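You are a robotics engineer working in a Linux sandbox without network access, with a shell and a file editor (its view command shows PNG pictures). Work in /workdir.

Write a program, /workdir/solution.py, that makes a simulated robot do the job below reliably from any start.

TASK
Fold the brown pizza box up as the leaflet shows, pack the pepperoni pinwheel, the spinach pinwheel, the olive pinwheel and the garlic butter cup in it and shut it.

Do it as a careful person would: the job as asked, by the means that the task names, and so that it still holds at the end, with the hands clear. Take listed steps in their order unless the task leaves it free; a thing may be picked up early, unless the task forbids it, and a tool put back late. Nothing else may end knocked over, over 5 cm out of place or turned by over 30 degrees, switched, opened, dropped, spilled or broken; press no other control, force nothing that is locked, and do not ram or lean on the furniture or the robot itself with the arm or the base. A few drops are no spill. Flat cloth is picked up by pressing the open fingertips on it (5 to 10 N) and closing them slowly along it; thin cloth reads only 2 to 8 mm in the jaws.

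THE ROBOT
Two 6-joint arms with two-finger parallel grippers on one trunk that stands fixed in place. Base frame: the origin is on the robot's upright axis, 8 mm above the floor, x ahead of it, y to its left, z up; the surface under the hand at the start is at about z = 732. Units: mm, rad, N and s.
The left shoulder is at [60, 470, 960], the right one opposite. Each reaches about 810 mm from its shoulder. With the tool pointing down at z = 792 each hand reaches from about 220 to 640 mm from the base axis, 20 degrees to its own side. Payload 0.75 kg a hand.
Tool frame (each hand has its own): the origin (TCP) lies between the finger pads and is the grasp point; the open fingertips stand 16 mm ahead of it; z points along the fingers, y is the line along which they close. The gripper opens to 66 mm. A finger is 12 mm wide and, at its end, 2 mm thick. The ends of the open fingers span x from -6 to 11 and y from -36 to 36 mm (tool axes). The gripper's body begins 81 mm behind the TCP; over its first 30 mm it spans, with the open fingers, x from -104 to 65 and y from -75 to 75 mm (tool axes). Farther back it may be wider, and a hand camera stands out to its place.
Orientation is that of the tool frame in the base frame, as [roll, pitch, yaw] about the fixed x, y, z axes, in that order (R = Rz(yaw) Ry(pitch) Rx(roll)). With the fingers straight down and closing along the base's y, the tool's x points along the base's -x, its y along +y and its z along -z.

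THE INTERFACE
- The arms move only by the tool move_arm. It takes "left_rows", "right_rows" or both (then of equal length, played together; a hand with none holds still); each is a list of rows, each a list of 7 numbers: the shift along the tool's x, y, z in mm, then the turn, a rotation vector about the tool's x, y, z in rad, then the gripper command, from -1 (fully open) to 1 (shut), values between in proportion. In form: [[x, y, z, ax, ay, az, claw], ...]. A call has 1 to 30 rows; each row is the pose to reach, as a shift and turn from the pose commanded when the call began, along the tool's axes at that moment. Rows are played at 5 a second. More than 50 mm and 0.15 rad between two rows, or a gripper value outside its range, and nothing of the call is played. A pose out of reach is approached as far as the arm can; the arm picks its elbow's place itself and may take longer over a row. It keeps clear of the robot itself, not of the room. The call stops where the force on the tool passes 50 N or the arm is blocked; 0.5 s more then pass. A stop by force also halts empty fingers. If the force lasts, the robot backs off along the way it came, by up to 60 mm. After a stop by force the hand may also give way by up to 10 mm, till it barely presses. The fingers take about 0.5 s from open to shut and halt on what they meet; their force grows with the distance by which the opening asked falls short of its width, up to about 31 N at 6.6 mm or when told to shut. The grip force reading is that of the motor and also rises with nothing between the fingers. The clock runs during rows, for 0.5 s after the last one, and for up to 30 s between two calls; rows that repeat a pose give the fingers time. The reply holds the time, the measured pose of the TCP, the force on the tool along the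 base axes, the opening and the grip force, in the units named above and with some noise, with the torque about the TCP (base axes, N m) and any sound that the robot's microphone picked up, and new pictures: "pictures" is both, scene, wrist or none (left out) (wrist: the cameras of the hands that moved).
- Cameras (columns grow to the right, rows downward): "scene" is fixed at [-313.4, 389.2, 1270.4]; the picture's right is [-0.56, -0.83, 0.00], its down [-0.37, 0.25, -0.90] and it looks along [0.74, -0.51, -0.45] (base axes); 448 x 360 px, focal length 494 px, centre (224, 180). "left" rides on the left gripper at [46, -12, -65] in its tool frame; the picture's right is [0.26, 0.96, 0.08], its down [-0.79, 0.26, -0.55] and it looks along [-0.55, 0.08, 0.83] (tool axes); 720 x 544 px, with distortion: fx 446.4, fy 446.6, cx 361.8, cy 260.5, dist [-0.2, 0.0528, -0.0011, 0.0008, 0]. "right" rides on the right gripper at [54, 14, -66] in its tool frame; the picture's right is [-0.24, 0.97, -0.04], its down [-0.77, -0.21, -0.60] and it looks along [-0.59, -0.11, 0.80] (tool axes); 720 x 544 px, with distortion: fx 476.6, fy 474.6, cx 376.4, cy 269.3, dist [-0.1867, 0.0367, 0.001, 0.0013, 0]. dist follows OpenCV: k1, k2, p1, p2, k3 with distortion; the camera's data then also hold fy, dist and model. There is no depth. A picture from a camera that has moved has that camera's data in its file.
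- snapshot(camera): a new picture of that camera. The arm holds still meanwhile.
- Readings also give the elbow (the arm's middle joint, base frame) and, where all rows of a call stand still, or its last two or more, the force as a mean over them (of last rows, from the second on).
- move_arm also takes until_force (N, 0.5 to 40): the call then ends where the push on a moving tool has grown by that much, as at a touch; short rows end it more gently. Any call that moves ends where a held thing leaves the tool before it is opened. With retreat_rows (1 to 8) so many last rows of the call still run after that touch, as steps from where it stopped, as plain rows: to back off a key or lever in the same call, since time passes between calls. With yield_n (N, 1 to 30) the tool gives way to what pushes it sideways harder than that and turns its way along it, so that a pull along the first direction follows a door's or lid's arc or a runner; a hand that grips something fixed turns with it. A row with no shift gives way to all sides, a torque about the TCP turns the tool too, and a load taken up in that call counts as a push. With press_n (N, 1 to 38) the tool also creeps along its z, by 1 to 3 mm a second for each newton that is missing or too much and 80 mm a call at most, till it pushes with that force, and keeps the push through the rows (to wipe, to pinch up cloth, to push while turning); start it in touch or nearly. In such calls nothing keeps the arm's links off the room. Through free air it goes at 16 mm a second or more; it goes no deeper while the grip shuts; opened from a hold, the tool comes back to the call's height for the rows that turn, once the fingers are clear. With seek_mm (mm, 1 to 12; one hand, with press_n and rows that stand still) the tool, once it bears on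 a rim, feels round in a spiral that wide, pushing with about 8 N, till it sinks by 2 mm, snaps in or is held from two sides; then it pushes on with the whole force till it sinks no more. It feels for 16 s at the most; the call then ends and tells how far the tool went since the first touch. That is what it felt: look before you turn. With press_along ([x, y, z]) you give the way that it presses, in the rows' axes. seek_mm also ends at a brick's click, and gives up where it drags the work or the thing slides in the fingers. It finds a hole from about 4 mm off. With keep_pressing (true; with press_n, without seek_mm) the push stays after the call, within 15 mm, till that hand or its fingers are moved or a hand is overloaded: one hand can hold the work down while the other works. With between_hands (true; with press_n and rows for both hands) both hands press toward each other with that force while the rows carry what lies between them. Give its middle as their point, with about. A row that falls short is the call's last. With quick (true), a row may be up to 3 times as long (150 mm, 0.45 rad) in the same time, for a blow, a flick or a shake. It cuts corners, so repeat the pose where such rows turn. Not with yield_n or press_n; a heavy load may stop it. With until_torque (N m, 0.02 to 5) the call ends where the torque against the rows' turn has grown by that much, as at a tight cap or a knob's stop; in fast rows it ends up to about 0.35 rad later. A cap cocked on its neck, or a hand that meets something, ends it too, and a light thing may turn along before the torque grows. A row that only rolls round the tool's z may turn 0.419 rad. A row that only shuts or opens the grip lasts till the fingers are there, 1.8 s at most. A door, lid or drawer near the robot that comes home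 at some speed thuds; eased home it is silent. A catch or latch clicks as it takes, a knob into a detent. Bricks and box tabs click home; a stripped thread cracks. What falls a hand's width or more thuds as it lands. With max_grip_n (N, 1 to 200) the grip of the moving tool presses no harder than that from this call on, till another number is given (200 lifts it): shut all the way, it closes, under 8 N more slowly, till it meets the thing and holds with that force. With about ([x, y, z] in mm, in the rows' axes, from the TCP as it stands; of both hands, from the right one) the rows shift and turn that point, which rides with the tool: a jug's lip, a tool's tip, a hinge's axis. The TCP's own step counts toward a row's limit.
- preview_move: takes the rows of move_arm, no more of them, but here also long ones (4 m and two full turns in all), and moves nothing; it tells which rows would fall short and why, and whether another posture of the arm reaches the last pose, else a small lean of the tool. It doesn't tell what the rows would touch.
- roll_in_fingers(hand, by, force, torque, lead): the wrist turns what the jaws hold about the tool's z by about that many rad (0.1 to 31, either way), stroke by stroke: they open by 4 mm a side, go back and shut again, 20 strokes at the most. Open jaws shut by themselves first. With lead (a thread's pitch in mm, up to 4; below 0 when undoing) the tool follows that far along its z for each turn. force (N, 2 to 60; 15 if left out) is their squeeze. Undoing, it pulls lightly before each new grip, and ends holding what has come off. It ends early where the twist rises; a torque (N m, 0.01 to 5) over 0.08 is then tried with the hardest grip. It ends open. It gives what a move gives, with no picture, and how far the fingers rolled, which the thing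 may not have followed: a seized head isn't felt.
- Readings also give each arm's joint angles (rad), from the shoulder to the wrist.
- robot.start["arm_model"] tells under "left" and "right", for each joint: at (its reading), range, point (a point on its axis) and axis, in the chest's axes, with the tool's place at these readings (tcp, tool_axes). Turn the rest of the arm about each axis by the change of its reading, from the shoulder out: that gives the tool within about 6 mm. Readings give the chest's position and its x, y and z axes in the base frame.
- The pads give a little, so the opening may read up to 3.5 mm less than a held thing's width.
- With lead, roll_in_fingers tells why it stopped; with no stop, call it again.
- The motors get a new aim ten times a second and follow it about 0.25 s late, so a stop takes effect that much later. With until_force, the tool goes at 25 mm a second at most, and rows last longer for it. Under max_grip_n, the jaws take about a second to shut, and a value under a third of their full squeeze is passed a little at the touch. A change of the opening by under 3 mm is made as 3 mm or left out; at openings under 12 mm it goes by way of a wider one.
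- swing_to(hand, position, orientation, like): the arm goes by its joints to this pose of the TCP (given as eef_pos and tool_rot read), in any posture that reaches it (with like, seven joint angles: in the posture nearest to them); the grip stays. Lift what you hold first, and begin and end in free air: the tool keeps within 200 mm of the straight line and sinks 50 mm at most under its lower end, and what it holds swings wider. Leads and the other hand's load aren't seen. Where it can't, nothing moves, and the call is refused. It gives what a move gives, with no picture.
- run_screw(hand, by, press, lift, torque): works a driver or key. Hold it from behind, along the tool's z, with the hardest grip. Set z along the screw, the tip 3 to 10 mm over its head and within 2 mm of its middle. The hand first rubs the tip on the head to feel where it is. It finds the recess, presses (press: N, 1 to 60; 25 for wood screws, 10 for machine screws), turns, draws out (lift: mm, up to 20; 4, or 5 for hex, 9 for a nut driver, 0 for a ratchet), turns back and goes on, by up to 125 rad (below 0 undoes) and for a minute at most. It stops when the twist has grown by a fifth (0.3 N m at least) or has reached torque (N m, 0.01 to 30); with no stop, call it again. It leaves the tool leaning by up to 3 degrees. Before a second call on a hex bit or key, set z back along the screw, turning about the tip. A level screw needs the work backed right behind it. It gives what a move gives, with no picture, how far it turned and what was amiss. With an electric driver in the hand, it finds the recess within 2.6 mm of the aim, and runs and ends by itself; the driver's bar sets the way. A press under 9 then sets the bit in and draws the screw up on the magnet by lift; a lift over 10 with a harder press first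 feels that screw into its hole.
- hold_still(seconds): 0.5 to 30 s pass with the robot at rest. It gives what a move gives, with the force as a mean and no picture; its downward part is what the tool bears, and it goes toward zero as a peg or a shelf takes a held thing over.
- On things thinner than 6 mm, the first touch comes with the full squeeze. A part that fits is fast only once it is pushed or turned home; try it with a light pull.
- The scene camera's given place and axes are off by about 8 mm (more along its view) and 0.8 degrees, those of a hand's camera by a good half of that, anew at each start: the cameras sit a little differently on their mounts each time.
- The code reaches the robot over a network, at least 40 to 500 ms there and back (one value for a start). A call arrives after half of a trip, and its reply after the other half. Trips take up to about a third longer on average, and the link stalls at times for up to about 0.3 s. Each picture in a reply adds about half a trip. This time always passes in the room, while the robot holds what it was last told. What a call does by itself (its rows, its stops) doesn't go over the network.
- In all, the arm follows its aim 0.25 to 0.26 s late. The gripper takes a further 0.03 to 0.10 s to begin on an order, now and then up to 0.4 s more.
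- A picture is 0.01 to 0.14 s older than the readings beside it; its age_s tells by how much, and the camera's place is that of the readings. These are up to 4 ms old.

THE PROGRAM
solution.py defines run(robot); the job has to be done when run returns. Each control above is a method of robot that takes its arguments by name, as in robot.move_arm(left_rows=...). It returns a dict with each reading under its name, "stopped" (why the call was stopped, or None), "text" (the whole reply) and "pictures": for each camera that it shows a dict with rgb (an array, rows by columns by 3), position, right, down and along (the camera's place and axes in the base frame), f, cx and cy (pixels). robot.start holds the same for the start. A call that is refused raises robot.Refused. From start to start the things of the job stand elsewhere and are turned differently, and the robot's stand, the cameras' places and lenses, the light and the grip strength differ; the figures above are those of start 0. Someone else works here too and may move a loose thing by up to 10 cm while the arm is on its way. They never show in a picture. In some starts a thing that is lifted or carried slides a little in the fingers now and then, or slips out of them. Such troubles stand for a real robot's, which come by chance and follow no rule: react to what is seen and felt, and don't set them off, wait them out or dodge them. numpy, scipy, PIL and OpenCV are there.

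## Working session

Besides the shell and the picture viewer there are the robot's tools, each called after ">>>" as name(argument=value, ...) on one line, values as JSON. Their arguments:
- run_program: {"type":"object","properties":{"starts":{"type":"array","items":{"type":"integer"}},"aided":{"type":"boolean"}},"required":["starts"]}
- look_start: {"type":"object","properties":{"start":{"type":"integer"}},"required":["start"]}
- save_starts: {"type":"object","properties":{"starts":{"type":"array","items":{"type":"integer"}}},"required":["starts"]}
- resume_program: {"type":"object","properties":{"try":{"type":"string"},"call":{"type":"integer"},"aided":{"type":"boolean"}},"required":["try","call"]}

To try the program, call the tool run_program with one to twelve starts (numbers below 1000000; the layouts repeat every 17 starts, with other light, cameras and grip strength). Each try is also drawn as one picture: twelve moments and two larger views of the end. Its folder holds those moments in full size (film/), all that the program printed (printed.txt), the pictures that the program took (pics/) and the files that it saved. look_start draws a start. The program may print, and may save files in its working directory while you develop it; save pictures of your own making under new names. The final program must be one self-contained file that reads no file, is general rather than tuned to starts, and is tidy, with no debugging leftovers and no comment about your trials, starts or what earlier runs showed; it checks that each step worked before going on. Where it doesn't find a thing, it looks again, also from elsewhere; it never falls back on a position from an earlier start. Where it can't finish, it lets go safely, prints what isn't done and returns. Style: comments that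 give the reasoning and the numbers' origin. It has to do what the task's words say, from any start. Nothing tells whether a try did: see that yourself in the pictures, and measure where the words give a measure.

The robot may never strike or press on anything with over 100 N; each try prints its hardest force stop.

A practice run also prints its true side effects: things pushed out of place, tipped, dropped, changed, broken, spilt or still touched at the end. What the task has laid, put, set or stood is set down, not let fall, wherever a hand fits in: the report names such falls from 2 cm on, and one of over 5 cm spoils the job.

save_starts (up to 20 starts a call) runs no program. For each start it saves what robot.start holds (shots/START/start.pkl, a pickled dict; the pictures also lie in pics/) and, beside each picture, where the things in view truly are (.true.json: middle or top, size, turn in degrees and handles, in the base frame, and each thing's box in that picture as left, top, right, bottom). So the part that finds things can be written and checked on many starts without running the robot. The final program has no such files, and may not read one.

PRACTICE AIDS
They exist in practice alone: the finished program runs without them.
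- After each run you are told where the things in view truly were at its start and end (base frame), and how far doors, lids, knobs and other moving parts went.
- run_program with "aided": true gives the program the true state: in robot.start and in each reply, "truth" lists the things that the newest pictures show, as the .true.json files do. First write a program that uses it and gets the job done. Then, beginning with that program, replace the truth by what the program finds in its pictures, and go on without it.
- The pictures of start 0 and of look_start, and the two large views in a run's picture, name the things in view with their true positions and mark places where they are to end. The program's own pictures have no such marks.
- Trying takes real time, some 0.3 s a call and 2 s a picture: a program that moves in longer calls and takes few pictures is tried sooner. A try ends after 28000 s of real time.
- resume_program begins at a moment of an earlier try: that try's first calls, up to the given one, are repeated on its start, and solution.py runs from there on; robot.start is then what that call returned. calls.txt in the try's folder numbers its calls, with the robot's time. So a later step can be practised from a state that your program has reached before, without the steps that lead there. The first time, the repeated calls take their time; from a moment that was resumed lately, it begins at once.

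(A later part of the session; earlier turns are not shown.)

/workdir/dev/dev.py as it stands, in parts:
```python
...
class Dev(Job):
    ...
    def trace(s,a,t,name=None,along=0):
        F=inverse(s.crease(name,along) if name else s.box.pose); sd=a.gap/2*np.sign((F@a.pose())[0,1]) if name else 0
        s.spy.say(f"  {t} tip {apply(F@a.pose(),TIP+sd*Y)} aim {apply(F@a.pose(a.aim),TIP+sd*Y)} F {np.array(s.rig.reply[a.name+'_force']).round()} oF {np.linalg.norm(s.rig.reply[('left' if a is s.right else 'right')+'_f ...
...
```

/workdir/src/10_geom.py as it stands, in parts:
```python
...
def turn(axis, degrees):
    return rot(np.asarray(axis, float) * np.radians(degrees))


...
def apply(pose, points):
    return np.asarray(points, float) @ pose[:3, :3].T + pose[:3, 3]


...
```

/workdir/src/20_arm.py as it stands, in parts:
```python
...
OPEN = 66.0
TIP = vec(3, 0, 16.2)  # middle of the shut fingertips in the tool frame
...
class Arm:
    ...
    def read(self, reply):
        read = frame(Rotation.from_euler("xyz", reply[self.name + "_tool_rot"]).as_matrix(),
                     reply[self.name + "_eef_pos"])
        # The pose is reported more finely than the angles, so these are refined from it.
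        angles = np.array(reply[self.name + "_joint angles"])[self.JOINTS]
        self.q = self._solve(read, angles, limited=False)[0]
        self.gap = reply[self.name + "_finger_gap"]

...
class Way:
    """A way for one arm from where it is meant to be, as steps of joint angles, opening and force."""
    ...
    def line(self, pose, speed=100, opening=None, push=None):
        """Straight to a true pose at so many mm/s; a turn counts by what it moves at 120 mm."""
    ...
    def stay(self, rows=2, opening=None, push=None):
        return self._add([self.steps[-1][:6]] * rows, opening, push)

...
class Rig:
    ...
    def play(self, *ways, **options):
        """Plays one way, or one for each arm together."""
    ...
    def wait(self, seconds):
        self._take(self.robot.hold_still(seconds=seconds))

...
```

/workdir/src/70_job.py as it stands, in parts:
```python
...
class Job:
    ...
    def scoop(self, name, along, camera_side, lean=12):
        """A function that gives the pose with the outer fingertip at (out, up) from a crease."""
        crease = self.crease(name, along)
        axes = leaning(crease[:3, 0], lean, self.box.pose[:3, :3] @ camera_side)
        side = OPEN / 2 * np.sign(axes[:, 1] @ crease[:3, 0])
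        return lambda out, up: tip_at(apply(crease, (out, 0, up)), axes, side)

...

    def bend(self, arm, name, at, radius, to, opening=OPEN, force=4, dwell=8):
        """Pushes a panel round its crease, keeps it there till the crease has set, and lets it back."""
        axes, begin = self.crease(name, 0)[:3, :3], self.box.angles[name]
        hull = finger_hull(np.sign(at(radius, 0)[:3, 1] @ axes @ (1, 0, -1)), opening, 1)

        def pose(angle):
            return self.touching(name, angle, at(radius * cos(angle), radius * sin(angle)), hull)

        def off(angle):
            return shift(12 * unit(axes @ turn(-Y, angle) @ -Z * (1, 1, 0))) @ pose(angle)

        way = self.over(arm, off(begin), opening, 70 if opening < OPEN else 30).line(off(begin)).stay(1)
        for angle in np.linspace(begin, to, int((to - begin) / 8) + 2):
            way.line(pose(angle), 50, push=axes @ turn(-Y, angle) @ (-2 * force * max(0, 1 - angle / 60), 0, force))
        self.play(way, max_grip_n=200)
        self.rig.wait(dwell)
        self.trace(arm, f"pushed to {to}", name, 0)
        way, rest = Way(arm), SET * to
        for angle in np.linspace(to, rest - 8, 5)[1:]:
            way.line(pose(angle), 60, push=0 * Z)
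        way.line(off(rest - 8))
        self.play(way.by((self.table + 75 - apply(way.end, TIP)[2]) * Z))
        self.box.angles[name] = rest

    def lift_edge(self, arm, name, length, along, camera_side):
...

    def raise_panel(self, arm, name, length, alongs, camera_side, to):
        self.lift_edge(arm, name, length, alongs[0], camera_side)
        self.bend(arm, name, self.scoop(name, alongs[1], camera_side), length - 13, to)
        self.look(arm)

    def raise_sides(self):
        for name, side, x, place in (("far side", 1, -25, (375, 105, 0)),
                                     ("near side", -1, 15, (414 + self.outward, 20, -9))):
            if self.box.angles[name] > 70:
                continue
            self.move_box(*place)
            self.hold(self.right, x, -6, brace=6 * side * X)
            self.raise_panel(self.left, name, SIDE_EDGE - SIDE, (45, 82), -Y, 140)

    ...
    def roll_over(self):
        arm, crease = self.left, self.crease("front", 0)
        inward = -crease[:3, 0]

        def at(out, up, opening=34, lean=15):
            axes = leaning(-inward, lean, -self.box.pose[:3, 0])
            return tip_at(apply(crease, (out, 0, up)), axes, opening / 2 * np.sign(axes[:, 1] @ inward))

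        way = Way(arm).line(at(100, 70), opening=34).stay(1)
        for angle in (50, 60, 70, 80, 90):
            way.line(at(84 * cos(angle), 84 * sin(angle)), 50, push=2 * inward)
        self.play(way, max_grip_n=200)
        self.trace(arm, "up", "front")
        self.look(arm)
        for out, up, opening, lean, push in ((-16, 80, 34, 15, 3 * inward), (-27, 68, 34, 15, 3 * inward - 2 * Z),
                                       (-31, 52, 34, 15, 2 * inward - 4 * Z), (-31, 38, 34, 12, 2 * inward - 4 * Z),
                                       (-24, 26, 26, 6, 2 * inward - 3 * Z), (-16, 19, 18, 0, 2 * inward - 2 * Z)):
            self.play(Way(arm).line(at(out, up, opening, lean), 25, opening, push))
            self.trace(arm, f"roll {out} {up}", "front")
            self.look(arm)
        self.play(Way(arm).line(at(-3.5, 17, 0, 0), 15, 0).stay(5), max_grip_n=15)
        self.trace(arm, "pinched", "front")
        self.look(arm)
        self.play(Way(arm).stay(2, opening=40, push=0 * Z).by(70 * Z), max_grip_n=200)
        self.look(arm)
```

View /workdir/v/sheet.png

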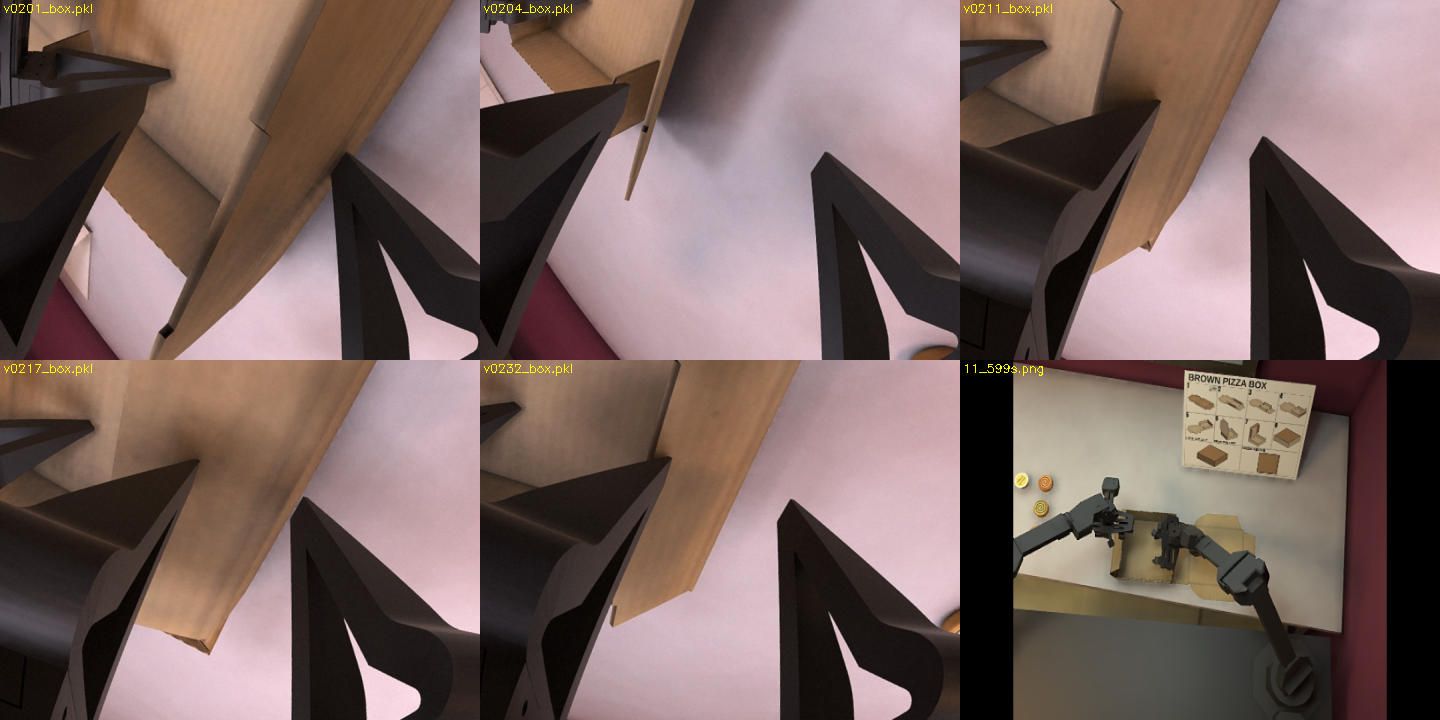

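```bash
cd /workdir && grep -h -E "pushed to 140" runs/03[12]*/printed.txt | sed 's/  */ /g' | cut -c1-200 | head; for r in 015 016; do for d in runs/${r}_*; do echo == $d; sed 's/  */ /g' $d/printed.txt | grep -E "1[2-6][0-9]" | cut -c1-260 | head -24; done; done
```

```text
[103 313s] pushed to 140 tip [-25.8 80.2 29.1] aim [-27.8 82. 25.3] F [ 8. -4. 2.] oF 25 gap 66 | 384 105 746 yaw 1 fS=135 fFE=-1 fBE=-1
[81 234s] pushed to 140 tip [-26.9 81.3 29.1] aim [-28.4 82. 25.4] F [ 9. -4. 2.] oF 22 gap 65 | 383 103 743 yaw 1 fS=135 fFE=-1 fBE=-1
[34 255s] pushed to 140 tip [-27.1 80.2 29.5] aim [-28.5 82. 25.4] F [ 8. -4. 2.] oF 20 gap 64 | 384 113 743 yaw -0 fS=135 fFE=-1 fBE=-1
[75 367s] pushed to 140 tip [-27.7 -80.8 27.5] aim [-28.4 -82. 25.4] F [-5. 2. 6.] oF 23 gap 65 | 452 29 743 yaw -10 fS=79 fFE=-1 fBE=-1 nS=133
[98 432s] pushed to 140 tip [ -12.4 -135. 19.5] aim [ -23.1 -123. 28.5] F [-1. 9. 9.] oF 19 gap 0 | 420 23 743 yaw -10 inner=1 fS=109 fFE=2 fBE=-1 nS=78
[103 451s] pushed to 140 tip [-25.4 124.5 28.4] aim [-23.3 123. 28.2] F [-4. 6. 1.] oF 15 gap 0 | 414 31 743 yaw -5 inner=1 fS=80 fFE=2 fBE=-1 nS=76 nFE=138
[112 490s] pushed to 140 tip [-22.5 124.6 27.8] aim [-23. 123. 28.5] F [-7. -8. 0.] oF 17 gap 0 | 414 30 743 yaw -5 front=1 inner=1 fS=80 fFE=1 nS=75 nFE=81
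[117 509s] pushed to 140 tip [ -23.2 -123.1 25.9] aim [ -23.7 -123. 27.8] F [-2. -5. 2.] oF 17 gap 0 | 414 30 743 yaw -5 inner=1 fS=80 fFE=1 nS=73 nFE=81 nBE=137
== runs/015_start16
[9 295s] pushed to 128 tip [-19.8 -0.4 30.6] aim [-21.3 0. 29.7] F [11. -6. -1.] gap 66.0 | 338 50 750 yaw -0 fS=125
[16 319s] pushed to 145 tip [-26.1 -1.6 27.4] aim [-29.1 0. 22.2] F [12. -8. -0.] gap 66.0 | 338 50 750 yaw -0 fS=135 fFE=-2 fBE=-2
[20 326s] pushed to 158 tip [-27.5 -0.3 24.4] aim [-33.3 0. 15.1] F [ 5. 0. 14.] gap 65.9 | 338 50 750 yaw -0 fS=140 fFE=-11 fBE=-11
[24 334s] pushed to 170 tip [-30.7 -1.7 22.5] aim [-36.2 0. 7.9] F [ 1. 2. 21.] gap 65.0 | 338 50 750 yaw -0 fS=146 fFE=-24 fBE=-24
[28 342s] pushed to 182 tip [-32.3 -0.5 19.6] aim [-37.4 0. 0.4] F [-5. 6. 25.] gap 64.3 | 338 50 750 yaw -0 fS=151 fFE=-43 fBE=-43
== runs/016_start16
[8 275s] pushed to 140 tip [-25. -0.4 27.4] aim [-27. 0. 24.6] F [10. -7. -0.] gap 66.0 | 338 49 750 yaw -0 fS=134
[12 282s] pushed to 140 tip [-25.5 -1.3 27.4] aim [-27. 0. 24.6] F [12. -8. -2.] gap 66.0 | 338 49 750 yaw -0 fS=134
[16 288s] pushed to 140 tip [-24.9 -0.2 26.8] aim [-27. 0. 24.6] F [ 9. -5. 1.] gap 66.0 | 338 49 750 yaw -0 fS=134
[21 326s] pushed to 140 tip [-25.7 -1.3 27.7] aim [-27. 0. 24.6] F [ 9. -6. 1.] gap 66.0 | 338 49 750 yaw -0 fS=135 fFE=-1 fBE=-1
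[26 364s] pushed to 140 tip [-25.3 -0.9 27.4] aim [-27. 0. 24.6] F [ 7. -3. -2.] gap 66.0 | 338 49 750 yaw -0 fS=135 fFE=-1 fBE=-1
[33 463s] pushed to 140 tip [-24.7 -0.8 27.4] aim [-27. 0. 24.6] F [11. -7. -1.] gap 66.0 | 337 49 750 yaw -0 fS=135 fFE=-1 fBE=-1
```

```bash
cd /workdir && for r in 015 016; do for d in runs/${r}_*; do echo == $d; sed 's/  */ /g' $d/printed.txt | grep -E "fS" | sed 's/tip.*|//' | cut -c1-160 | head -40; done; done
```

```text
== runs/015_start16
[7 270s] look | 338 49 750 yaw -0 fS=70
[9 295s] pushed to 128  338 50 750 yaw -0 fS=125
[12 297s] look | 338 50 750 yaw -0 fS=74
[15 314s] look | 338 50 750 yaw -0 fS=74
[16 319s] pushed to 145  338 50 750 yaw -0 fS=135 fFE=-2 fBE=-2
[19 321s] look | 338 50 750 yaw -0 fS=77 fFE=-1 fBE=-1
[20 326s] pushed to 158  338 50 750 yaw -0 fS=140 fFE=-11 fBE=-11
[23 328s] look | 338 50 750 yaw -0 fS=80 fFE=-1 fBE=-1
[24 334s] pushed to 170  338 50 750 yaw -0 fS=146 fFE=-24 fBE=-24
[27 336s] look | 338 50 750 yaw -0 fS=95 fFE=-9 fBE=-9
[28 342s] pushed to 182  338 50 750 yaw -0 fS=151 fFE=-43 fBE=-43
[31 343s] look | 338 50 750 yaw -0 fS=97 fFE=-33 fBE=-33
[32 346s] END | 338 50 750 yaw -0 fS=97 fFE=-33 fBE=-33
== runs/016_start16
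[7 270s] look | 338 49 750 yaw -0 fS=70
[8 275s] pushed to 140  338 49 750 yaw -0 fS=134
[11 277s] look | 338 49 750 yaw -0 fS=74
[12 282s] pushed to 140  338 49 750 yaw -0 fS=134
[15 284s] look | 338 49 750 yaw -0 fS=76
[16 288s] pushed to 140  338 49 750 yaw -0 fS=134
[19 290s] look | 338 49 750 yaw -0 fS=78
[21 326s] pushed to 140  338 49 750 yaw -0 fS=135 fFE=-1 fBE=-1
[24 328s] look | 338 49 750 yaw -0 fS=80 fFE=-1 fBE=-1
[26 364s] pushed to 140  338 49 750 yaw -0 fS=135 fFE=-1 fBE=-1
[29 365s] look | 338 49 750 yaw -0 fS=80 fFE=-1 fBE=-1
[33 463s] pushed to 140  337 49 750 yaw -0 fS=135 fFE=-1 fBE=-1
[36 464s] look | 337 49 750 yaw -0 fS=80 fFE=-1 fBE=-1
[37 466s] END | 337 49 750 yaw -0 fS=80 fFE=-1 fBE=-1
```

```bash
cd /workdir && python3 - <<'E'
s=open('src/70_job.py').read()
s=s.replace("opening=OPEN, force=4, dwell=8):","opening=OPEN, force=4, dwell=8, extra=0):")
s=s.replace("""        self.rig.wait(dwell)
        self.trace(arm, f"pushed to {to}", name, 0)
""","""        if extra:
            self.trace(arm, f"first {to}", name, 0)
            to, touched = to + extra, apply(arm.pose(), TIP)
            normal = axes @ turn(-Y, to) @ Z
            for _ in range(8):
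                self.play(Way(arm).line(pose(to), 20, push=force * normal).stay(2))
                gone = (apply(arm.pose(), TIP) - touched) @ normal
                self.trace(arm, f"force {force:.0f} gone {gone:.1f}", name, 0)
                force = np.clip(force + 0.8 * (radius * np.radians(extra) - gone), 0, 24)
            dwell = 3
        self.rig.wait(dwell)
        self.trace(arm, f"pushed to {to}", name, 0)
""")
s=s.replace("""    def raise_panel(self, arm, name, length, alongs, camera_side, to):
        self.lift_edge(arm, name, length, alongs[0], camera_side)
        self.bend(arm, name, self.scoop(name, alongs[1], camera_side), length - 13, to)""","""    def raise_panel(self, arm, name, length, alongs, camera_side, to, extra=0):
        self.lift_edge(arm, name, length, alongs[0], camera_side)
        self.bend(arm, name, self.scoop(name, alongs[1], camera_side), length - 11, to, extra=extra)""")
s=s.replace("(45, 82), -Y, 140)","(45, 82), -Y, 135, 14)")
s=s.replace("""        for out, up, opening, lean, push in ((-16, 80, 34, 15, 3 * inward), (-27, 68, 34, 15, 3 * inward - 2 * Z),
                                       (-31, 52, 34, 15, 2 * inward - 4 * Z),""","""        for out, up, opening, lean, push in ((-14, 78, 34, 15, 1 * inward), (-25, 66, 34, 15, 1 * inward - 2 * Z),
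                                       (-30, 52, 34, 15, 1 * inward - 4 * Z),""")
open('src/70_job.py','w').write(s)
E
./mk calibrate,clear_table,raise_sides,fold_ears,raise_front,roll_over && ./mock | grep -E '\{|FAIL|sec'
```

```text
   bend:752 raise_panel:780 {'hands': 21.89}
   bend:752 raise_panel:780 {'hands': 21.89}
   bend:752 raise_panel:780 {'hands': 21.89}
   bend:752 raise_panel:780 {'hands': 21.89}
   bend:752 raise_panel:780 {'hands': 21.89}
   bend:752 raise_panel:780 {'hands': 21.89}
   bend:752 raise_panel:780 {'hands': 21.89}
   bend:752 raise_panel:780 {'hands': 21.89}
   bend:763 raise_panel:780 {'hands': 21.89}
   prise_up:717 lift_edge:772 {'roll': 2.88} l:nS
   prise_up:718 lift_edge:772 {'roll': 2.86} l:nS
   bend:746 raise_panel:780 {'hands': 22.2} l:nFE l:nS
   bend:752 raise_panel:780 {'hands': 15.71}
   bend:752 raise_panel:780 {'hands': 15.71}
   bend:752 raise_panel:780 {'hands': 15.71}
   bend:752 raise_panel:780 {'hands': 15.71}
   bend:752 raise_panel:780 {'hands': 15.71}
   bend:752 raise_panel:780 {'hands': 15.71}
   bend:752 raise_panel:780 {'hands': 15.71}
   bend:752 raise_panel:780 {'hands': 15.71}
   bend:763 raise_panel:780 {'hands': 15.71}
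   bend:746 fold_ear:801 {'hands': 27.73} r:fBE
   bend:763 fold_ear:801 {'hands': 27.73}
   bend:746 fold_ear:801 {'hands': 27.73} r:nBE
   bend:763 fold_ear:801 {'hands': 27.73}
   roll_over:850 <module>:48 {'hands': 26.25}
   roll_over:853 <module>:48 {'hands': 26.25}
seconds 325.8
```

```bash
cd /workdir && sed -i 's/self.hold(self.right, x, -6, brace/self.hold(self.right, x, -12, brace/' src/70_job.py && ./mk calibrate,clear_table,raise_sides,fold_ears,raise_front,roll_over && ./mock | grep -E '\{|FAIL|sec' | sort | uniq
```

```text
   bend:746 fold_ear:801 {'hands': 27.73} r:fBE
   bend:746 fold_ear:801 {'hands': 27.73} r:nBE
   bend:746 raise_panel:780 {'hands': 26.55} l:nFE l:nS
   bend:752 raise_panel:780 {'hands': 20.88}
   bend:752 raise_panel:780 {'hands': 25.85}
   bend:763 fold_ear:801 {'hands': 27.73}
   bend:763 raise_panel:780 {'hands': 20.88}
   bend:763 raise_panel:780 {'hands': 25.85}
   prise_up:717 lift_edge:772 {'roll': 2.88} l:nS
   prise_up:718 lift_edge:772 {'roll': 2.86} l:nS
   roll_over:850 <module>:48 {'hands': 26.25}
   roll_over:853 <module>:48 {'hands': 26.25}
seconds 325.6
```

>>> run_program(starts=[7,3,12], aided=true)

```text
start 7: the program ran to its end; ended at 582 s after 229 calls; force stops 0; side effects: side order is still touched; picture: runs/036_start7/film.png
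truly, at the start (base frame, mm): brown pizza box middle [450.0, -235.0, 743.0], turned 176.0 degrees; pepperoni pinwheel middle [432.0, 153.0, 752.0], turned 10.0 degrees; brown pizza box inside top [450.0, -237.0, 745.0], turned 176.0 degrees; spinach pinwheel middle [550.0, 144.0, 752.0], turned 178.0 degrees; olive pinwheel middle [624.0, 138.0, 752.0], turned 91.0 degrees; garlic butter cup middle [331.0, 94.0, 752.0], turned -84.0 degrees; brown pizza box right side middle [333.0, -227.0, 743.0], turned to 0.0 degrees (shut 90.0, open 0.0); brown pizza box back wall middle [441.0, -357.0, 743.0], turned to -0.0 degrees (shut 90.0, open 0.0); brown pizza box front wall middle [459.0, -113.0, 743.0], turned to -0.0 degrees (shut 90.0, open 0.0); brown pizza box left side middle [567.0, -244.0, 743.0], turned to 0.0 degrees (shut 90.0, open 0.0); brown pizza box right back ear middle [325.0, -348.0, 743.0], turned to 0.0 degrees (shut 90.0, open 0.0); brown pizza box right front ear middle [342.0, -105.0, 743.0], turned to -0.0 degrees (shut 90.0, open 0.0); brown pizza box wall top middle [461.0, -85.0, 743.0], turned to -0.0 degrees (shut 90.0, open 0.0); brown pizza box left back ear middle [558.0, -365.0, 743.0], turned to 0.0 degrees (shut 90.0, open 0.0); brown pizza box inner wall middle [463.0, -56.0, 743.0], turned to 0.0 degrees (shut 90.0, open 0.0); brown pizza box left front ear middle [576.0, -122.0, 743.0], turned to -0.0 degrees (shut 90.0, open 0.0)
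truly, at the end (base frame, mm): brown pizza box middle [395.0, -2.0, 743.0], turned -180.0 degrees; pepperoni pinwheel middle [573.0, 386.0, 752.0], turned 41.0 degrees; brown pizza box inside top [395.0, -4.0, 745.0], turned -180.0 degrees; spinach pinwheel middle [490.0, 386.0, 752.0], turned -160.0 degrees; olive pinwheel middle [411.0, 387.0, 752.0], turned 138.0 degrees; garlic butter cup middle [574.0, 471.0, 752.0], turned -31.0 degrees; brown pizza box inner wall middle [395.0, 113.0, 812.0], turned to 45.5 degrees (shut 90.0, open 0.0); brown pizza box front wall middle [395.0, 110.0, 764.0], turned to 52.9 degrees (shut 90.0, open 0.0); brown pizza box back wall middle [395.0, -124.0, 743.0], turned to 0.0 degrees (shut 90.0, open 0.0); brown pizza box right back ear middle [329.0, -99.0, 772.0], turned to 83.3 degrees (shut 90.0, open 0.0); brown pizza box left front ear middle [460.0, 95.0, 772.0], turned to 82.4 degrees (shut 90.0, open 0.0); brown pizza box left side middle [490.0, -2.0, 769.0], turned to 83.3 degrees (shut 90.0, open 0.0); brown pizza box right front ear middle [329.0, 95.0, 772.0], turned to 82.4 degrees (shut 90.0, open 0.0); brown pizza box right side middle [301.0, -2.0, 769.0], turned to 83.3 degrees (shut 90.0, open 0.0); brown pizza box lid middle [396.0, -241.0, 743.0], turned to -0.0 degrees (shut 90.0, open 0.0); brown pizza box left lid wing middle [503.0, -245.0, 744.0], turned to 0.0 degrees (shut 90.0, open 0.0)
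truly, parts that move: brown pizza box right side turns from 90 (shut) to 0 (open) degrees: 0 at the start, 0 to 144.1 on the way, 83.3 at the end; brown pizza box back wall turns from 90 (shut) to 0 (open) degrees: -0 at the start, -0 to -0 on the way, 0 at the end; brown pizza box front wall turns from 90 (shut) to 0 (open) degrees: -0 at the start, -0 to 93.5 on the way, 52.9 at the end; brown pizza box left side turns from 90 (shut) to 0 (open) degrees: 0 at the start, 0 to 147.2 on the way, 83.3 at the end; brown pizza box right back ear turns from 90 (shut) to 0 (open) degrees: 0 at the start, -22.3 to 140.7 on the way, 83.3 at the end; brown pizza box right front ear turns from 90 (shut) to 0 (open) degrees: -0 at the start, -22.3 to 135.7 on the way, 82.4 at the end; brown pizza box wall top turns from 90 (shut) to 0 (open) degrees: -0 at the start, -0.2 to 47.5 on the way, 23.5 at the end; brown pizza box left back ear turns from 90 (shut) to 0 (open) degrees: 0 at the start, -29.4 to 141.2 on the way, 83.5 at the end

start 3: the program ran to its end; ended at 586 s after 229 calls; force stops 0; side effects: side order is still touched; picture: runs/036_start3/film.png
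truly, at the start (base frame, mm): brown pizza box middle [360.0, -194.0, 741.0], turned 173.0 degrees; pepperoni pinwheel middle [554.0, -15.0, 750.0], turned 12.0 degrees; brown pizza box inside top [360.0, -196.0, 743.0], turned 173.0 degrees; spinach pinwheel middle [535.0, 83.0, 750.0], turned -54.0 degrees; olive pinwheel middle [447.0, 57.0, 750.0], turned -76.0 degrees; garlic butter cup middle [286.0, 87.0, 751.0], turned -168.0 degrees; brown pizza box left side middle [477.0, -209.0, 741.0], turned to 0.0 degrees (shut 90.0, open 0.0); brown pizza box front wall middle [376.0, -73.0, 741.0], turned to -0.0 degrees (shut 90.0, open 0.0); brown pizza box back wall middle [345.0, -315.0, 741.0], turned to -0.0 degrees (shut 90.0, open 0.0); brown pizza box right side middle [244.0, -179.0, 741.0], turned to 0.0 degrees (shut 90.0, open 0.0); brown pizza box wall top middle [379.0, -44.0, 741.0], turned to -0.0 degrees (shut 90.0, open 0.0); brown pizza box left front ear middle [492.0, -87.0, 741.0], turned to -0.0 degrees (shut 90.0, open 0.0); brown pizza box left back ear middle [461.0, -330.0, 741.0], turned to 0.0 degrees (shut 90.0, open 0.0); brown pizza box inner wall middle [383.0, -16.0, 741.0], turned to 0.0 degrees (shut 90.0, open 0.0); brown pizza box right front ear middle [260.0, -58.0, 741.0], turned to -0.0 degrees (shut 90.0, open 0.0); pizza box leaflet middle [648.0, -302.0, 872.0], turned -87.0 degrees
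truly, at the end (base frame, mm): brown pizza box middle [396.0, -2.0, 741.0], turned -179.0 degrees; brown pizza box inside top [396.0, -4.0, 743.0], turned -179.0 degrees; spinach pinwheel middle [497.0, 386.0, 750.0], turned -26.0 degrees; olive pinwheel middle [416.0, 384.0, 750.0], turned -42.0 degrees; brown pizza box inner wall middle [395.0, 108.0, 807.0], turned to 45.1 degrees (shut 90.0, open 0.0); brown pizza box wall top middle [395.0, 125.0, 786.0], turned to 34.6 degrees (shut 90.0, open 0.0); brown pizza box front wall middle [395.0, 110.0, 762.0], turned to 53.0 degrees (shut 90.0, open 0.0); brown pizza box left back ear middle [462.0, -98.0, 769.0], turned to 83.9 degrees (shut 90.0, open 0.0); brown pizza box back wall middle [397.0, -125.0, 741.0], turned to 0.0 degrees (shut 90.0, open 0.0); brown pizza box right back ear middle [332.0, -99.0, 769.0], turned to 83.6 degrees (shut 90.0, open 0.0); brown pizza box left side middle [489.0, -2.0, 767.0], turned to 85.5 degrees (shut 90.0, open 0.0); brown pizza box left front ear middle [459.0, 94.0, 769.0], turned to 84.1 degrees (shut 90.0, open 0.0); brown pizza box right side middle [303.0, -3.0, 767.0], turned to 86.1 degrees (shut 90.0, open 0.0); brown pizza box right front ear middle [331.0, 93.0, 769.0], turned to 84.5 degrees (shut 90.0, open 0.0); brown pizza box lid middle [398.0, -242.0, 741.0], turned to -0.0 degrees (shut 90.0, open 0.0); brown pizza box left lid wing middle [505.0, -244.0, 741.0], turned to 0.0 degrees (shut 90.0, open 0.0)
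truly, parts that move: brown pizza box left side turns from 90 (shut) to 0 (open) degrees: 0 at the start, 0 to 143.5 on the way, 85.5 at the end; brown pizza box front wall turns from 90 (shut) to 0 (open) degrees: -0 at the start, -0 to 93.8 on the way, 53 at the end; brown pizza box back wall turns from 90 (shut) to 0 (open) degrees: -0 at the start, -0 to -0 on the way, 0 at the end; brown pizza box right side turns from 90 (shut) to 0 (open) degrees: 0 at the start, 0 to 144 on the way, 86.1 at the end; brown pizza box wall top turns from 90 (shut) to 0 (open) degrees: -0 at the start, -0.2 to 65.8 on the way, 34.6 at the end; brown pizza box left front ear turns from 90 (shut) to 0 (open) degrees: -0 at the start, -20.2 to 136.1 on the way, 84.1 at the end; brown pizza box left back ear turns from 90 (shut) to 0 (open) degrees: 0 at the start, -20.1 to 84 on the way, 83.9 at the end; brown pizza box inner wall turns from 90 (shut) to 0 (open) degrees: 0 at the start, -0.1 to 83.8 on the way, 45.1 at the end

start 12: the program ran to its end; ended at 130 s after 56 calls; force stops 0; side effects: none; picture: runs/036_start12/film.png
truly, at the start (base frame, mm): brown pizza box middle [317.0, -238.0, 732.0], turned -179.0 degrees; pepperoni pinwheel middle [260.0, 156.0, 740.0], turned 62.0 degrees; brown pizza box inside top [317.0, -240.0, 733.0], turned -179.0 degrees; spinach pinwheel middle [506.0, -52.0, 740.0], turned 142.0 degrees; olive pinwheel middle [354.0, 138.0, 740.0], turned 163.0 degrees; garlic butter cup middle [500.0, 40.0, 740.0], turned 139.0 degrees; brown pizza box left side middle [435.0, -235.0, 732.0], turned to 0.0 degrees (shut 90.0, open 0.0); brown pizza box left back ear middle [437.0, -357.0, 732.0], turned to 0.0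 degrees (shut 90.0, open 0.0); brown pizza box back wall middle [321.0, -361.0, 732.0], turned to -0.0 degrees (shut 90.0, open 0.0); brown pizza box left front ear middle [431.0, -113.0, 732.0], turned to -0.0 degrees (shut 90.0, open 0.0); brown pizza box front wall middle [314.0, -116.0, 732.0], turned to -0.0 degrees (shut 90.0, open 0.0); brown pizza box inner wall middle [313.0, -59.0, 732.0], turned to 0.0 degrees (shut 90.0, open 0.0); brown pizza box wall top middle [314.0, -87.0, 732.0], turned to -0.0 degrees (shut 90.0, open 0.0); brown pizza box right side middle [200.0, -241.0, 732.0], turned to -0.0 degrees (shut 90.0, open 0.0); brown pizza box left lid wing middle [431.0, -478.0, 732.0], turned to 0.0 degrees (shut 90.0, open 0.0); brown pizza box right back ear middle [204.0, -363.0, 732.0], turned to 0.0 degrees (shut 90.0, open 0.0)
truly, at the end (base frame, mm): brown pizza box middle [317.0, -238.0, 732.0], turned -179.0 degrees; pepperoni pinwheel middle [566.0, 391.0, 740.0], turned 110.0 degrees; brown pizza box inside top [317.0, -240.0, 733.0], turned -179.0 degrees; spinach pinwheel middle [501.0, 46.0, 740.0], turned 142.0 degrees; olive pinwheel middle [490.0, 388.0, 740.0], turned -160.0 degrees; garlic butter cup middle [405.0, 390.0, 740.0], turned -160.0 degrees; brown pizza box left front ear middle [431.0, -113.0, 732.0], turned to -0.0 degrees (shut 90.0, open 0.0); brown pizza box inner wall middle [313.0, -59.0, 732.0], turned to 0.0 degrees (shut 90.0, open 0.0); brown pizza box wall top middle [314.0, -87.0, 732.0], turned to -0.0 degrees (shut 90.0, open 0.0); brown pizza box front wall middle [314.0, -116.0, 732.0], turned to -0.0 degrees (shut 90.0, open 0.0); brown pizza box left side middle [435.0, -235.0, 732.0], turned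 to 0.0 degrees (shut 90.0, open 0.0); pizza box leaflet middle [693.0, -206.0, 863.0], turned -86.0 degrees; brown pizza box right front ear middle [197.0, -119.0, 732.0], turned to -0.0 degrees (shut 90.0, open 0.0); brown pizza box left back ear middle [437.0, -357.0, 732.0], turned to 0.0 degrees (shut 90.0, open 0.0); brown pizza box right side middle [200.0, -241.0, 732.0], turned to -0.0 degrees (shut 90.0, open 0.0); brown pizza box back wall middle [321.0, -361.0, 732.0], turned to -0.0 degrees (shut 90.0, open 0.0)
truly, parts that move: brown pizza box left side turns from 90 (shut) to 0 (open) degrees: 0 at the start, 0 to 0 on the way, 0 at the end; brown pizza box left back ear turns from 90 (shut) to 0 (open) degrees: 0 at the start, 0 to 0 on the way, 0 at the end; brown pizza box back wall turns from 90 (shut) to 0 (open) degrees: -0 at the start, -0 to -0 on the way, -0 at the end; brown pizza box left front ear turns from 90 (shut) to 0 (open) degrees: -0 at the start, -0 to -0 on the way, -0 at the end; brown pizza box front wall turns from 90 (shut) to 0 (open) degrees: -0 at the start, -0 to -0 on the way, -0 at the end; brown pizza box inner wall turns from 90 (shut) to 0 (open) degrees: 0 at the start, 0 to 0 on the way, 0 at the end; brown pizza box wall top turns from 90 (shut) to 0 (open) degrees: -0 at the start, -0 to -0 on the way, -0 at the end; brown pizza box right side turns from 90 (shut) to 0 (open) degrees: -0 at the start, -0 to -0 on the way, -0 at the end
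```

```bash
cd /workdir && ./pr 'first|force|pushed|roll|pinch|END|Fail|#|front up|Error' 190
```

```text
== runs/036_start12
 raise Failed("no way to carry")
<run_path>.Failed: no way to carry
== runs/036_start3
[90 256s] first 135 tip [-24.9 81.3 30.5] aim [-26.9 82. 29. ] F [11. -5. -1.] oF 22 gap 66 | 379 108 741 yaw 1 fS=130
[91 258s] force 4 gone 5.0 tip [-28.5 81.5 27.1] aim [-33.1 82. 21.6] F [10. -3. 4.] oF 21 gap 66 | 379 108 741 yaw 1 fS=137 fFE=-4 fBE=-4
[92 260s] force 8 gone 6.6 tip [-30. 81.4 26. ] aim [-33.1 82. 21.6] F [11. -3. 5.] oF 21 gap 66 | 379 108 741 yaw 1 fS=139 fFE=-9 fBE=-9
[93 261s] force 10 gone 7.8 tip [-30.6 81.4 25. ] aim [-33.1 82. 21.6] F [9. -1. 5.] oF 21 gap 66 | 379 109 741 yaw 1 fS=141 fFE=-12 fBE=-12
[94 262s] force 12 gone 7.8 tip [-30.7 81.4 25. ] aim [-33.1 82. 21.6] F [9. 0. 4.] oF 23 gap 66 | 379 109 741 yaw 1 fS=141 fFE=-13 fBE=-13
[95 264s] force 13 gone 8.4 tip [-31.1 81.3 24.5] aim [-33.1 82. 21.6] F [13. -2. 6.] oF 23 gap 66 | 379 109 741 yaw 1 fS=142 fFE=-14 fBE=-14
[96 265s] force 14 gone 8.5 tip [-31.3 81.4 24.6] aim [-33.1 82. 21.6] F [11. -1. 5.] oF 22 gap 66 | 379 109 741 yaw 1 fS=142 fFE=-15 fBE=-15
[97 266s] force 15 gone 8.5 tip [-31.3 81.3 24.6] aim [-33.1 82. 21.6] F [11. -1. 4.] oF 23 gap 66 | 379 109 741 yaw 1 fS=142 fFE=-15 fBE=-15
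[98 268s] force 16 gone 9.2 tip [-32.5 81.6 24.3] aim [-33.1 82. 21.6] F [9. 0. 5.] oF 22 gap 66 | 379 109 741 yaw 1 fS=143 fFE=-18 fBE=-18
[99 272s] pushed to 149 tip [-33. 81.8 24. ] aim [-33.1 82. 21.6] F [8. 1. 5.] oF 23 gap 66 | 379 109 741 yaw 1 fS=144 fFE=-20 fBE=-20
[125 344s] first 135 tip [-27.2 -80.9 30.7] aim [-26.9 -82. 29. ] F [-6. 6. 6.] oF 24 gap 66 | 418 18 741 yaw -10 fS=85 fFE=-7 fBE?-7 nS=130
[126 346s] force 4 gone 8.0 tip [-33.1 -81. 24.9] aim [-33.1 -82. 21.6] F [-8. 6. 12.] oF 24 gap 66 | 418 18 741 yaw -10 fS=85 fFE=-7 fBE?-7 nS=142 nFE=-14 nBE=-14
[127 347s] force 5 gone 9.3 tip [-33.9 -80.8 23.9] aim [-33.1 -82. 21.6] F [-9. 8. 10.] oF 24 gap 66 | 418 18 741 yaw -10 fS=85 fFE=-7 fBE?-7 nS=143 nFE=-19 nBE=-19
[128 348s] force 6 gone 9.4 tip [-34. -80.9 23.8] aim [-33.1 -82. 21.6] F [-8. 6. 11.] oF 24 gap 66 | 418 18 741 yaw -10 fS=85 fFE=-7 fBE?-7 nS=143 nFE=-20 nBE=-20
[129 350s] force 6 gone 9.5 tip [-34.1 -80.9 23.7] aim [-33.1 -82. 21.6] F [-8. 6. 10.] oF 24 gap 66 | 418 18 741 yaw -10 fS=85 fFE=-7 fBE?-7 nS=144 nFE=-20 nBE=-20
[130 351s] force 6 gone 9.7 tip [-34.2 -80.9 23.6] aim [-33.1 -82. 21.6] F [-8. 5. 9.] oF 23 gap 66 | 418 18 741 yaw -10 fS=85 fFE=-7 fBE?-7 nS=144 nFE=-21 nBE=-21
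[131 352s] force 6 gone 9.8 tip [-34.2 -81. 23.5] aim [-33.1 -82. 21.6] F [-7. 4. 10.] oF 24 gap 66 | 418 18 741 yaw -10 fS=85 fFE=-7 fBE?-7 nS=144 nFE=-21 nBE=-21
[132 354s] force 6 gone 9.8 tip [-34.2 -81. 23.5] aim [-33.1 -82. 21.6] F [-7. 5. 9.] oF 24 gap 66 | 418 18 741 yaw -10 fS=85 fFE=-7 fBE?-7 nS=144 nFE=-21 nBE=-21
[133 355s] force 6 gone 9.8 tip [-34.2 -81. 23.5] aim [-33.1 -82. 21.6] F [-7. 5. 10.] oF 24 gap 66 | 418 18 741 yaw -10 fS=85 fFE=-7 fBE?-7 nS=144 nFE=-22 nBE=-22
[134 359s] pushed to 149 tip [-34.3 -81. 23.4] aim [-33.1 -82. 21.6] F [-8. 4. 9.] oF 24 gap 66 | 418 18 741 yaw -10 fS=85 fFE=-7 fBE?-7 nS=144 nFE=-22 nBE=-22
[152 415s] pushed to 140 tip [-28. -106.4 35.4] aim [-28.2 -105. 36.5] F [-6. 7. 3.] oF 16 gap 32 | 394 -1 741 yaw 1 fS=83 fFE=136 fBE=-7 nS=86 nFE=-9 nBE=-9
[158 436s] pushed to 140 tip [-29.2 105.3 35.6] aim [-28. 105. 36.7] F [-5. 7. 1.] oF 16 gap 32 | 394 -1 741 yaw 1 fS=79 fFE=80 fBE?-7 nS=82 nFE=137 nBE=-9
[168 477s] pushed to 140 tip [-29.5 105.6 34.4] aim [-29.8 104.9 34.7] F [-6. -7. 1.] oF 17 gap 32 | 394 -2 741 yaw 1 fS=82 fFE=80 fBE?-7 nS=80 nFE=81 nBE=-9
[174 498s] pushed to 140 tip [-30.1 -105.5 33.1] aim [-29.7 -104.9 34.9] F [-4. -6. 2.] oF 17 gap 32 | 394 -2 741 yaw 1 fS=78 fFE=80 fBE=84 nS=82 nFE=81 nBE=141
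[195 554s] front up tip [0.7 2.7 39.8] aim [2.5 1.8 40. ] F [-4. 7. 1.] oF 26 gap 66 | 396 -2 741 yaw 1 front=86 top=1 inner=1 fS=78 fFE=89 fBE=84 nS=80 nFE=89 nBE=84
STEP roll_over call 201
[205 566s] roll -14 78 tip [19.3 0.1 71.8] aim [18.7 0. 69.2] F [-6. 8. 4.] oF 25 gap 34 | 396 -2 741 yaw 1 front=93 top=11 inner=8 fS=78 fFE?89 fBE=84 nS=80 nFE=106 nBE=84
[208 569s] roll -25 66 tip [6.2 -1.2 60.6] aim [7.9 0. 57.2] F [-5. 6. 7.] oF 25 gap 34 | 396 -2 741 yaw 1 front=94 top=35 inner=12 fS=78 fFE?89 fBE=84 nS=80 nFE=114 nBE=84
[211 571s] roll -30 52 tip [0. -1. 49.1] aim [3.2 0. 43.2] F [-5. 7. 13.] oF 23 gap 34 | 396 -3 741 yaw 1 front=93 top=59 inner=14 fS=81 fFE=109 fBE=84 nS=81 nFE?114 nBE=84
[214 573s] roll -31 38 tip [-1. -1.6 46.7] aim [2.1 0. 31. ] F [-12. 17. 22.] oF 22 gap 33 | 396 -3 741 yaw 1 front=93 top=57 inner=27 fS=83 fFE?110 fBE=84 nS=83 nFE=110 nBE=84
[217 576s] roll -24 26 tip [-2.7 -1.8 45.5] aim [4.2 0. 23.1] F [-15. 20. 28.] oF 22 gap 30 | 396 -3 741 yaw 1 front=91 top=64 inner=32 fS=87 fFE?110 fBE=84 nS=87 nFE?110 nBE=84
[220 578s] roll -16 19 tip [-2.5 -2.1 46.1] aim [6.2 0.1 19. ] F [-14. 17. 28.] oF 23 gap 26 | 396 -3 741 yaw 1 front=91 top=33 inner=78 fS=87 fFE?110 fBE=84 nS=87 nFE?110 nBE=84
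[223 582s] pinched tip [-1.7 -3.6 40.6] aim [4.9 0.1 17. ] F [-4. 6. 11.] oF 28 gap 16 | 396 -3 741 yaw 1 front=90 top=62 inner=84 fS=88 fFE?110 fBE=84 nS=88 nFE?110 nBE=84
[229 586s] END | 396 -2 741 yaw 0 front=53 top=35 inner=45 fS=86 fFE=84 fBE=84 nS=86 nFE=84 nBE=84
== runs/036_start7
[89 244s] first 135 tip [-26.2 82.3 29.4] aim [-26.9 82. 29. ] F [10. -6. -2.] oF 21 gap 66 | 379 107 743 yaw -0 fS=134
[90 246s] force 4 gone 2.9 tip [-28.2 82.3 27.7] aim [-33.1 82. 21.6] F [12. -5. 2.] oF 21 gap 66 | 379 107 743 yaw -0 fS=137 fFE=-4 fBE=-4
[91 247s] force 9 gone 4.8 tip [-29.7 82.3 26.6] aim [-33.1 82. 21.6] F [11. -3. 2.] oF 22 gap 66 | 379 107 743 yaw -0 fS=140 fFE=-11 fBE=-11
[92 248s] force 13 gone 5.4 tip [-30.3 82.4 26.1] aim [-33.1 82. 21.6] F [11. -0. 3.] oF 20 gap 66 | 379 107 743 yaw -0 fS=140 fFE=-12 fBE=-12
[93 250s] force 17 gone 7.3 tip [-32.2 82.7 24.9] aim [-33.1 82. 21.6] F [15. -4. 6.] oF 22 gap 66 | 379 107 743 yaw -0 fS=144 fFE=-20 fBE=-20
[94 251s] force 19 gone 7.8 tip [-32.7 82.8 24.7] aim [-33.1 82. 21.6] F [10. 0. 6.] oF 21 gap 66 | 379 107 743 yaw -0 fS=144 fFE=-22 fBE=-22
[95 253s] force 20 gone 8.7 tip [-33.4 82.7 24. ] aim [-33.1 82. 21.6] F [11. -0. 6.] oF 21 gap 66 | 379 107 743 yaw -0 fS=146 fFE=-25 fBE=-25
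[96 254s] force 21 gone 9.1 tip [-33.8 82.7 23.6] aim [-33.1 82. 21.6] F [14. -1. 6.] oF 22 gap 66 | 379 107 743 yaw -0 fS=146 fFE=-27 fBE=-27
[97 256s] force 21 gone 9.7 tip [-34.3 82.8 23.3] aim [-33.1 82. 21.6] F [13. 0. 8.] oF 22 gap 66 | 379 107 743 yaw -0 fS=147 fFE=-28 fBE=-28
[98 259s] pushed to 149 tip [-34.4 82.9 23.3] aim [-33.1 82. 21.6] F [13. -1. 6.] oF 21 gap 66 | 379 107 743 yaw -0 fS=147 fFE=-29 fBE=-29
[125 334s] first 135 tip [-27.9 -79.9 32.4] aim [-26.9 -82. 29. ] F [-7. 2. 6.] oF 23 gap 66 | 452 16 743 yaw -9 fS=87 fFE=-13 fBE=-13 nS=131
[126 336s] force 4 gone 8.0 tip [-33.6 -80.1 26.5] aim [-33.1 -82. 21.6] F [-8. 5. 10.] oF 22 gap 66 | 452 16 743 yaw -9 fS=87 fFE=-13 fBE=-13 nS=142 nFE=-14 nBE=-14
[127 337s] force 5 gone 9.2 tip [-34.1 -79.9 25.5] aim [-33.1 -82. 21.6] F [-10. 7. 11.] oF 21 gap 66 | 452 16 743 yaw -9 fS=87 fFE=-13 fBE=-13 nS=143 nFE=-18 nBE=-18
[128 339s] force 6 gone 9.4 tip [-34.3 -80. 25.3] aim [-33.1 -82. 21.6] F [-8. 4. 10.] oF 22 gap 66 | 452 16 743 yaw -9 fS=87 fFE=-13 fBE=-13 nS=144 nFE=-20 nBE=-20
[129 340s] force 6 gone 9.5 tip [-34.3 -80. 25.2] aim [-33.1 -82. 21.6] F [-7. 4. 10.] oF 22 gap 66 | 452 16 743 yaw -9 fS=87 fFE=-13 fBE=-13 nS=144 nFE=-21 nBE=-21
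[130 342s] force 6 gone 9.5 tip [-34.3 -80. 25.2] aim [-33.1 -82. 21.6] F [-6. 3. 10.] oF 22 gap 66 | 452 16 743 yaw -9 fS=87 fFE=-13 fBE=-13 nS=144 nFE=-21 nBE=-21
[131 343s] force 6 gone 9.6 tip [-34.4 -80.1 25.2] aim [-33.1 -82. 21.6] F [-6. 2. 10.] oF 22 gap 66 | 452 16 743 yaw -9 fS=87 fFE=-13 fBE=-13 nS=144 nFE=-21 nBE=-21
[132 344s] force 6 gone 9.6 tip [-34.4 -80.1 25.2] aim [-33.1 -82. 21.6] F [-6. 2. 9.] oF 22 gap 66 | 452 16 743 yaw -9 fS=87 fFE=-13 fBE=-13 nS=144 nFE=-21 nBE=-21
[133 346s] force 6 gone 9.7 tip [-34.4 -80.1 25. ] aim [-33.1 -82. 21.6] F [-8. 3. 10.] oF 22 gap 66 | 452 17 743 yaw -9 fS=87 fFE=-13 fBE=-13 nS=144 nFE=-22 nBE=-22
[134 350s] pushed to 149 tip [-34.8 -80.1 25.1] aim [-33.1 -82. 21.6] F [-7. 4. 11.] oF 23 gap 66 | 452 17 743 yaw -9 fS=87 fFE=-13 fBE=-13 nS=144 nFE=-22 nBE=-22
[152 408s] pushed to 140 tip [-27.8 -107.8 36.8] aim [-27.5 -104.9 37.8] F [-4. 4. 3.] oF 16 gap 31 | 394 -3 743 yaw -0 fS=84 fFE=136 fBE=-13 nS=86 nFE=-9 nBE=-9
[158 429s] pushed to 140 tip [-28.3 106.3 37.5] aim [-28. 104.9 37.1] F [-4. 6. 2.] oF 15 gap 31 | 395 -3 743 yaw -0 fS=82 fFE=80 fBE=-13 nS=84 nFE=136 nBE=-9
[168 471s] pushed to 140 tip [-29.3 105.7 34. ] aim [-29.2 105.1 34.9] F [-6. -7. 2.] oF 16 gap 33 | 395 -3 743 yaw -0 fS=84 fFE=80 fBE=141 nS=80 nFE=80 nBE=-9
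[174 492s] pushed to 140 tip [-30. -106.1 32.6] aim [-29.6 -105.1 34.4] F [-6. -7. 2.] oF 17 gap 33 | 395 -3 743 yaw -0 fS=80 fFE=80 fBE=84 nS=82 nFE=80 nBE=141
[195 549s] front up tip [1.3 2.2 41.3] aim [2.1 1.2 40.2] F [-3. 7. 0.] oF 25 gap 66 | 395 -2 743 yaw 0 front=86 top=1 inner=1 fS=80 fFE=89 fBE=84 nS=80 nFE=89 nBE=83
STEP roll_over call 201
[205 561s] roll -14 78 tip [19.5 0. 72.9] aim [18.7 0. 69.2] F [-6. 8. 3.] oF 25 gap 34 | 395 -2 743 yaw 0 front=93 top=11 inner=8 fS=80 fFE=104 fBE=84 nS=79 nFE=104 nBE=83
[208 564s] roll -25 66 tip [7.2 -1.2 62.6] aim [7.5 0. 57.2] F [-4. 6. 7.] oF 24 gap 34 | 395 -2 743 yaw 0 front=94 top=34 inner=12 fS=80 fFE=110 fBE=84 nS=79 nFE=109 nBE=83
[211 566s] roll -30 52 tip [1.1 -1.4 51.9] aim [2.6 0. 43.2] F [-6. 9. 15.] oF 23 gap 34 | 395 -2 743 yaw 0 front=93 top=48 inner=26 fS=80 fFE?110 fBE=84 nS=80 nFE?109 nBE=83
[214 568s] roll -31 38 tip [-0.2 -2.4 48.8] aim [1.5 -0. 31.1] F [-14. 20. 25.] oF 22 gap 32 | 395 -2 743 yaw 0 front=93 top=40 inner=47 fS=81 fFE?110 fBE=84 nS=81 nFE?109 nBE=83
[217 571s] roll -24 26 tip [-4.4 -2.4 50.6] aim [2.5 -0. 23.2] F [-14. 18. 30.] oF 23 gap 27 | 395 -2 743 yaw 0 front=92 top=37 inner=56 fS=82 fFE?110 fBE=84 nS=82 nFE?109 nBE=83
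[220 573s] roll -16 19 tip [-4.1 -2.2 50.3] aim [5.5 0.4 18.8] F [-17. 20. 31.] oF 23 gap 25 | 395 -2 743 yaw 0 front=92 top=22 inner=80 fS=82 fFE?110 fBE=84 nS=82 nFE?109 nBE=83
[223 576s] pinched tip [-3.5 -2.3 50.2] aim [8.5 0.3 16.8] F [-6. 3. 25.] oF 24 gap 24 | 395 -2 743 yaw 0 front?92 top=24 inner=82 fS=83 fFE?110 fBE=84 nS=83 nFE?109 nBE=83
[229 582s] END | 395 -2 743 yaw 0 front=53 top?24 inner=46 fS=83 fFE=82 fBE=84 nS=83 nFE=82 nBE=83
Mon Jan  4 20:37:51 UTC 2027
```

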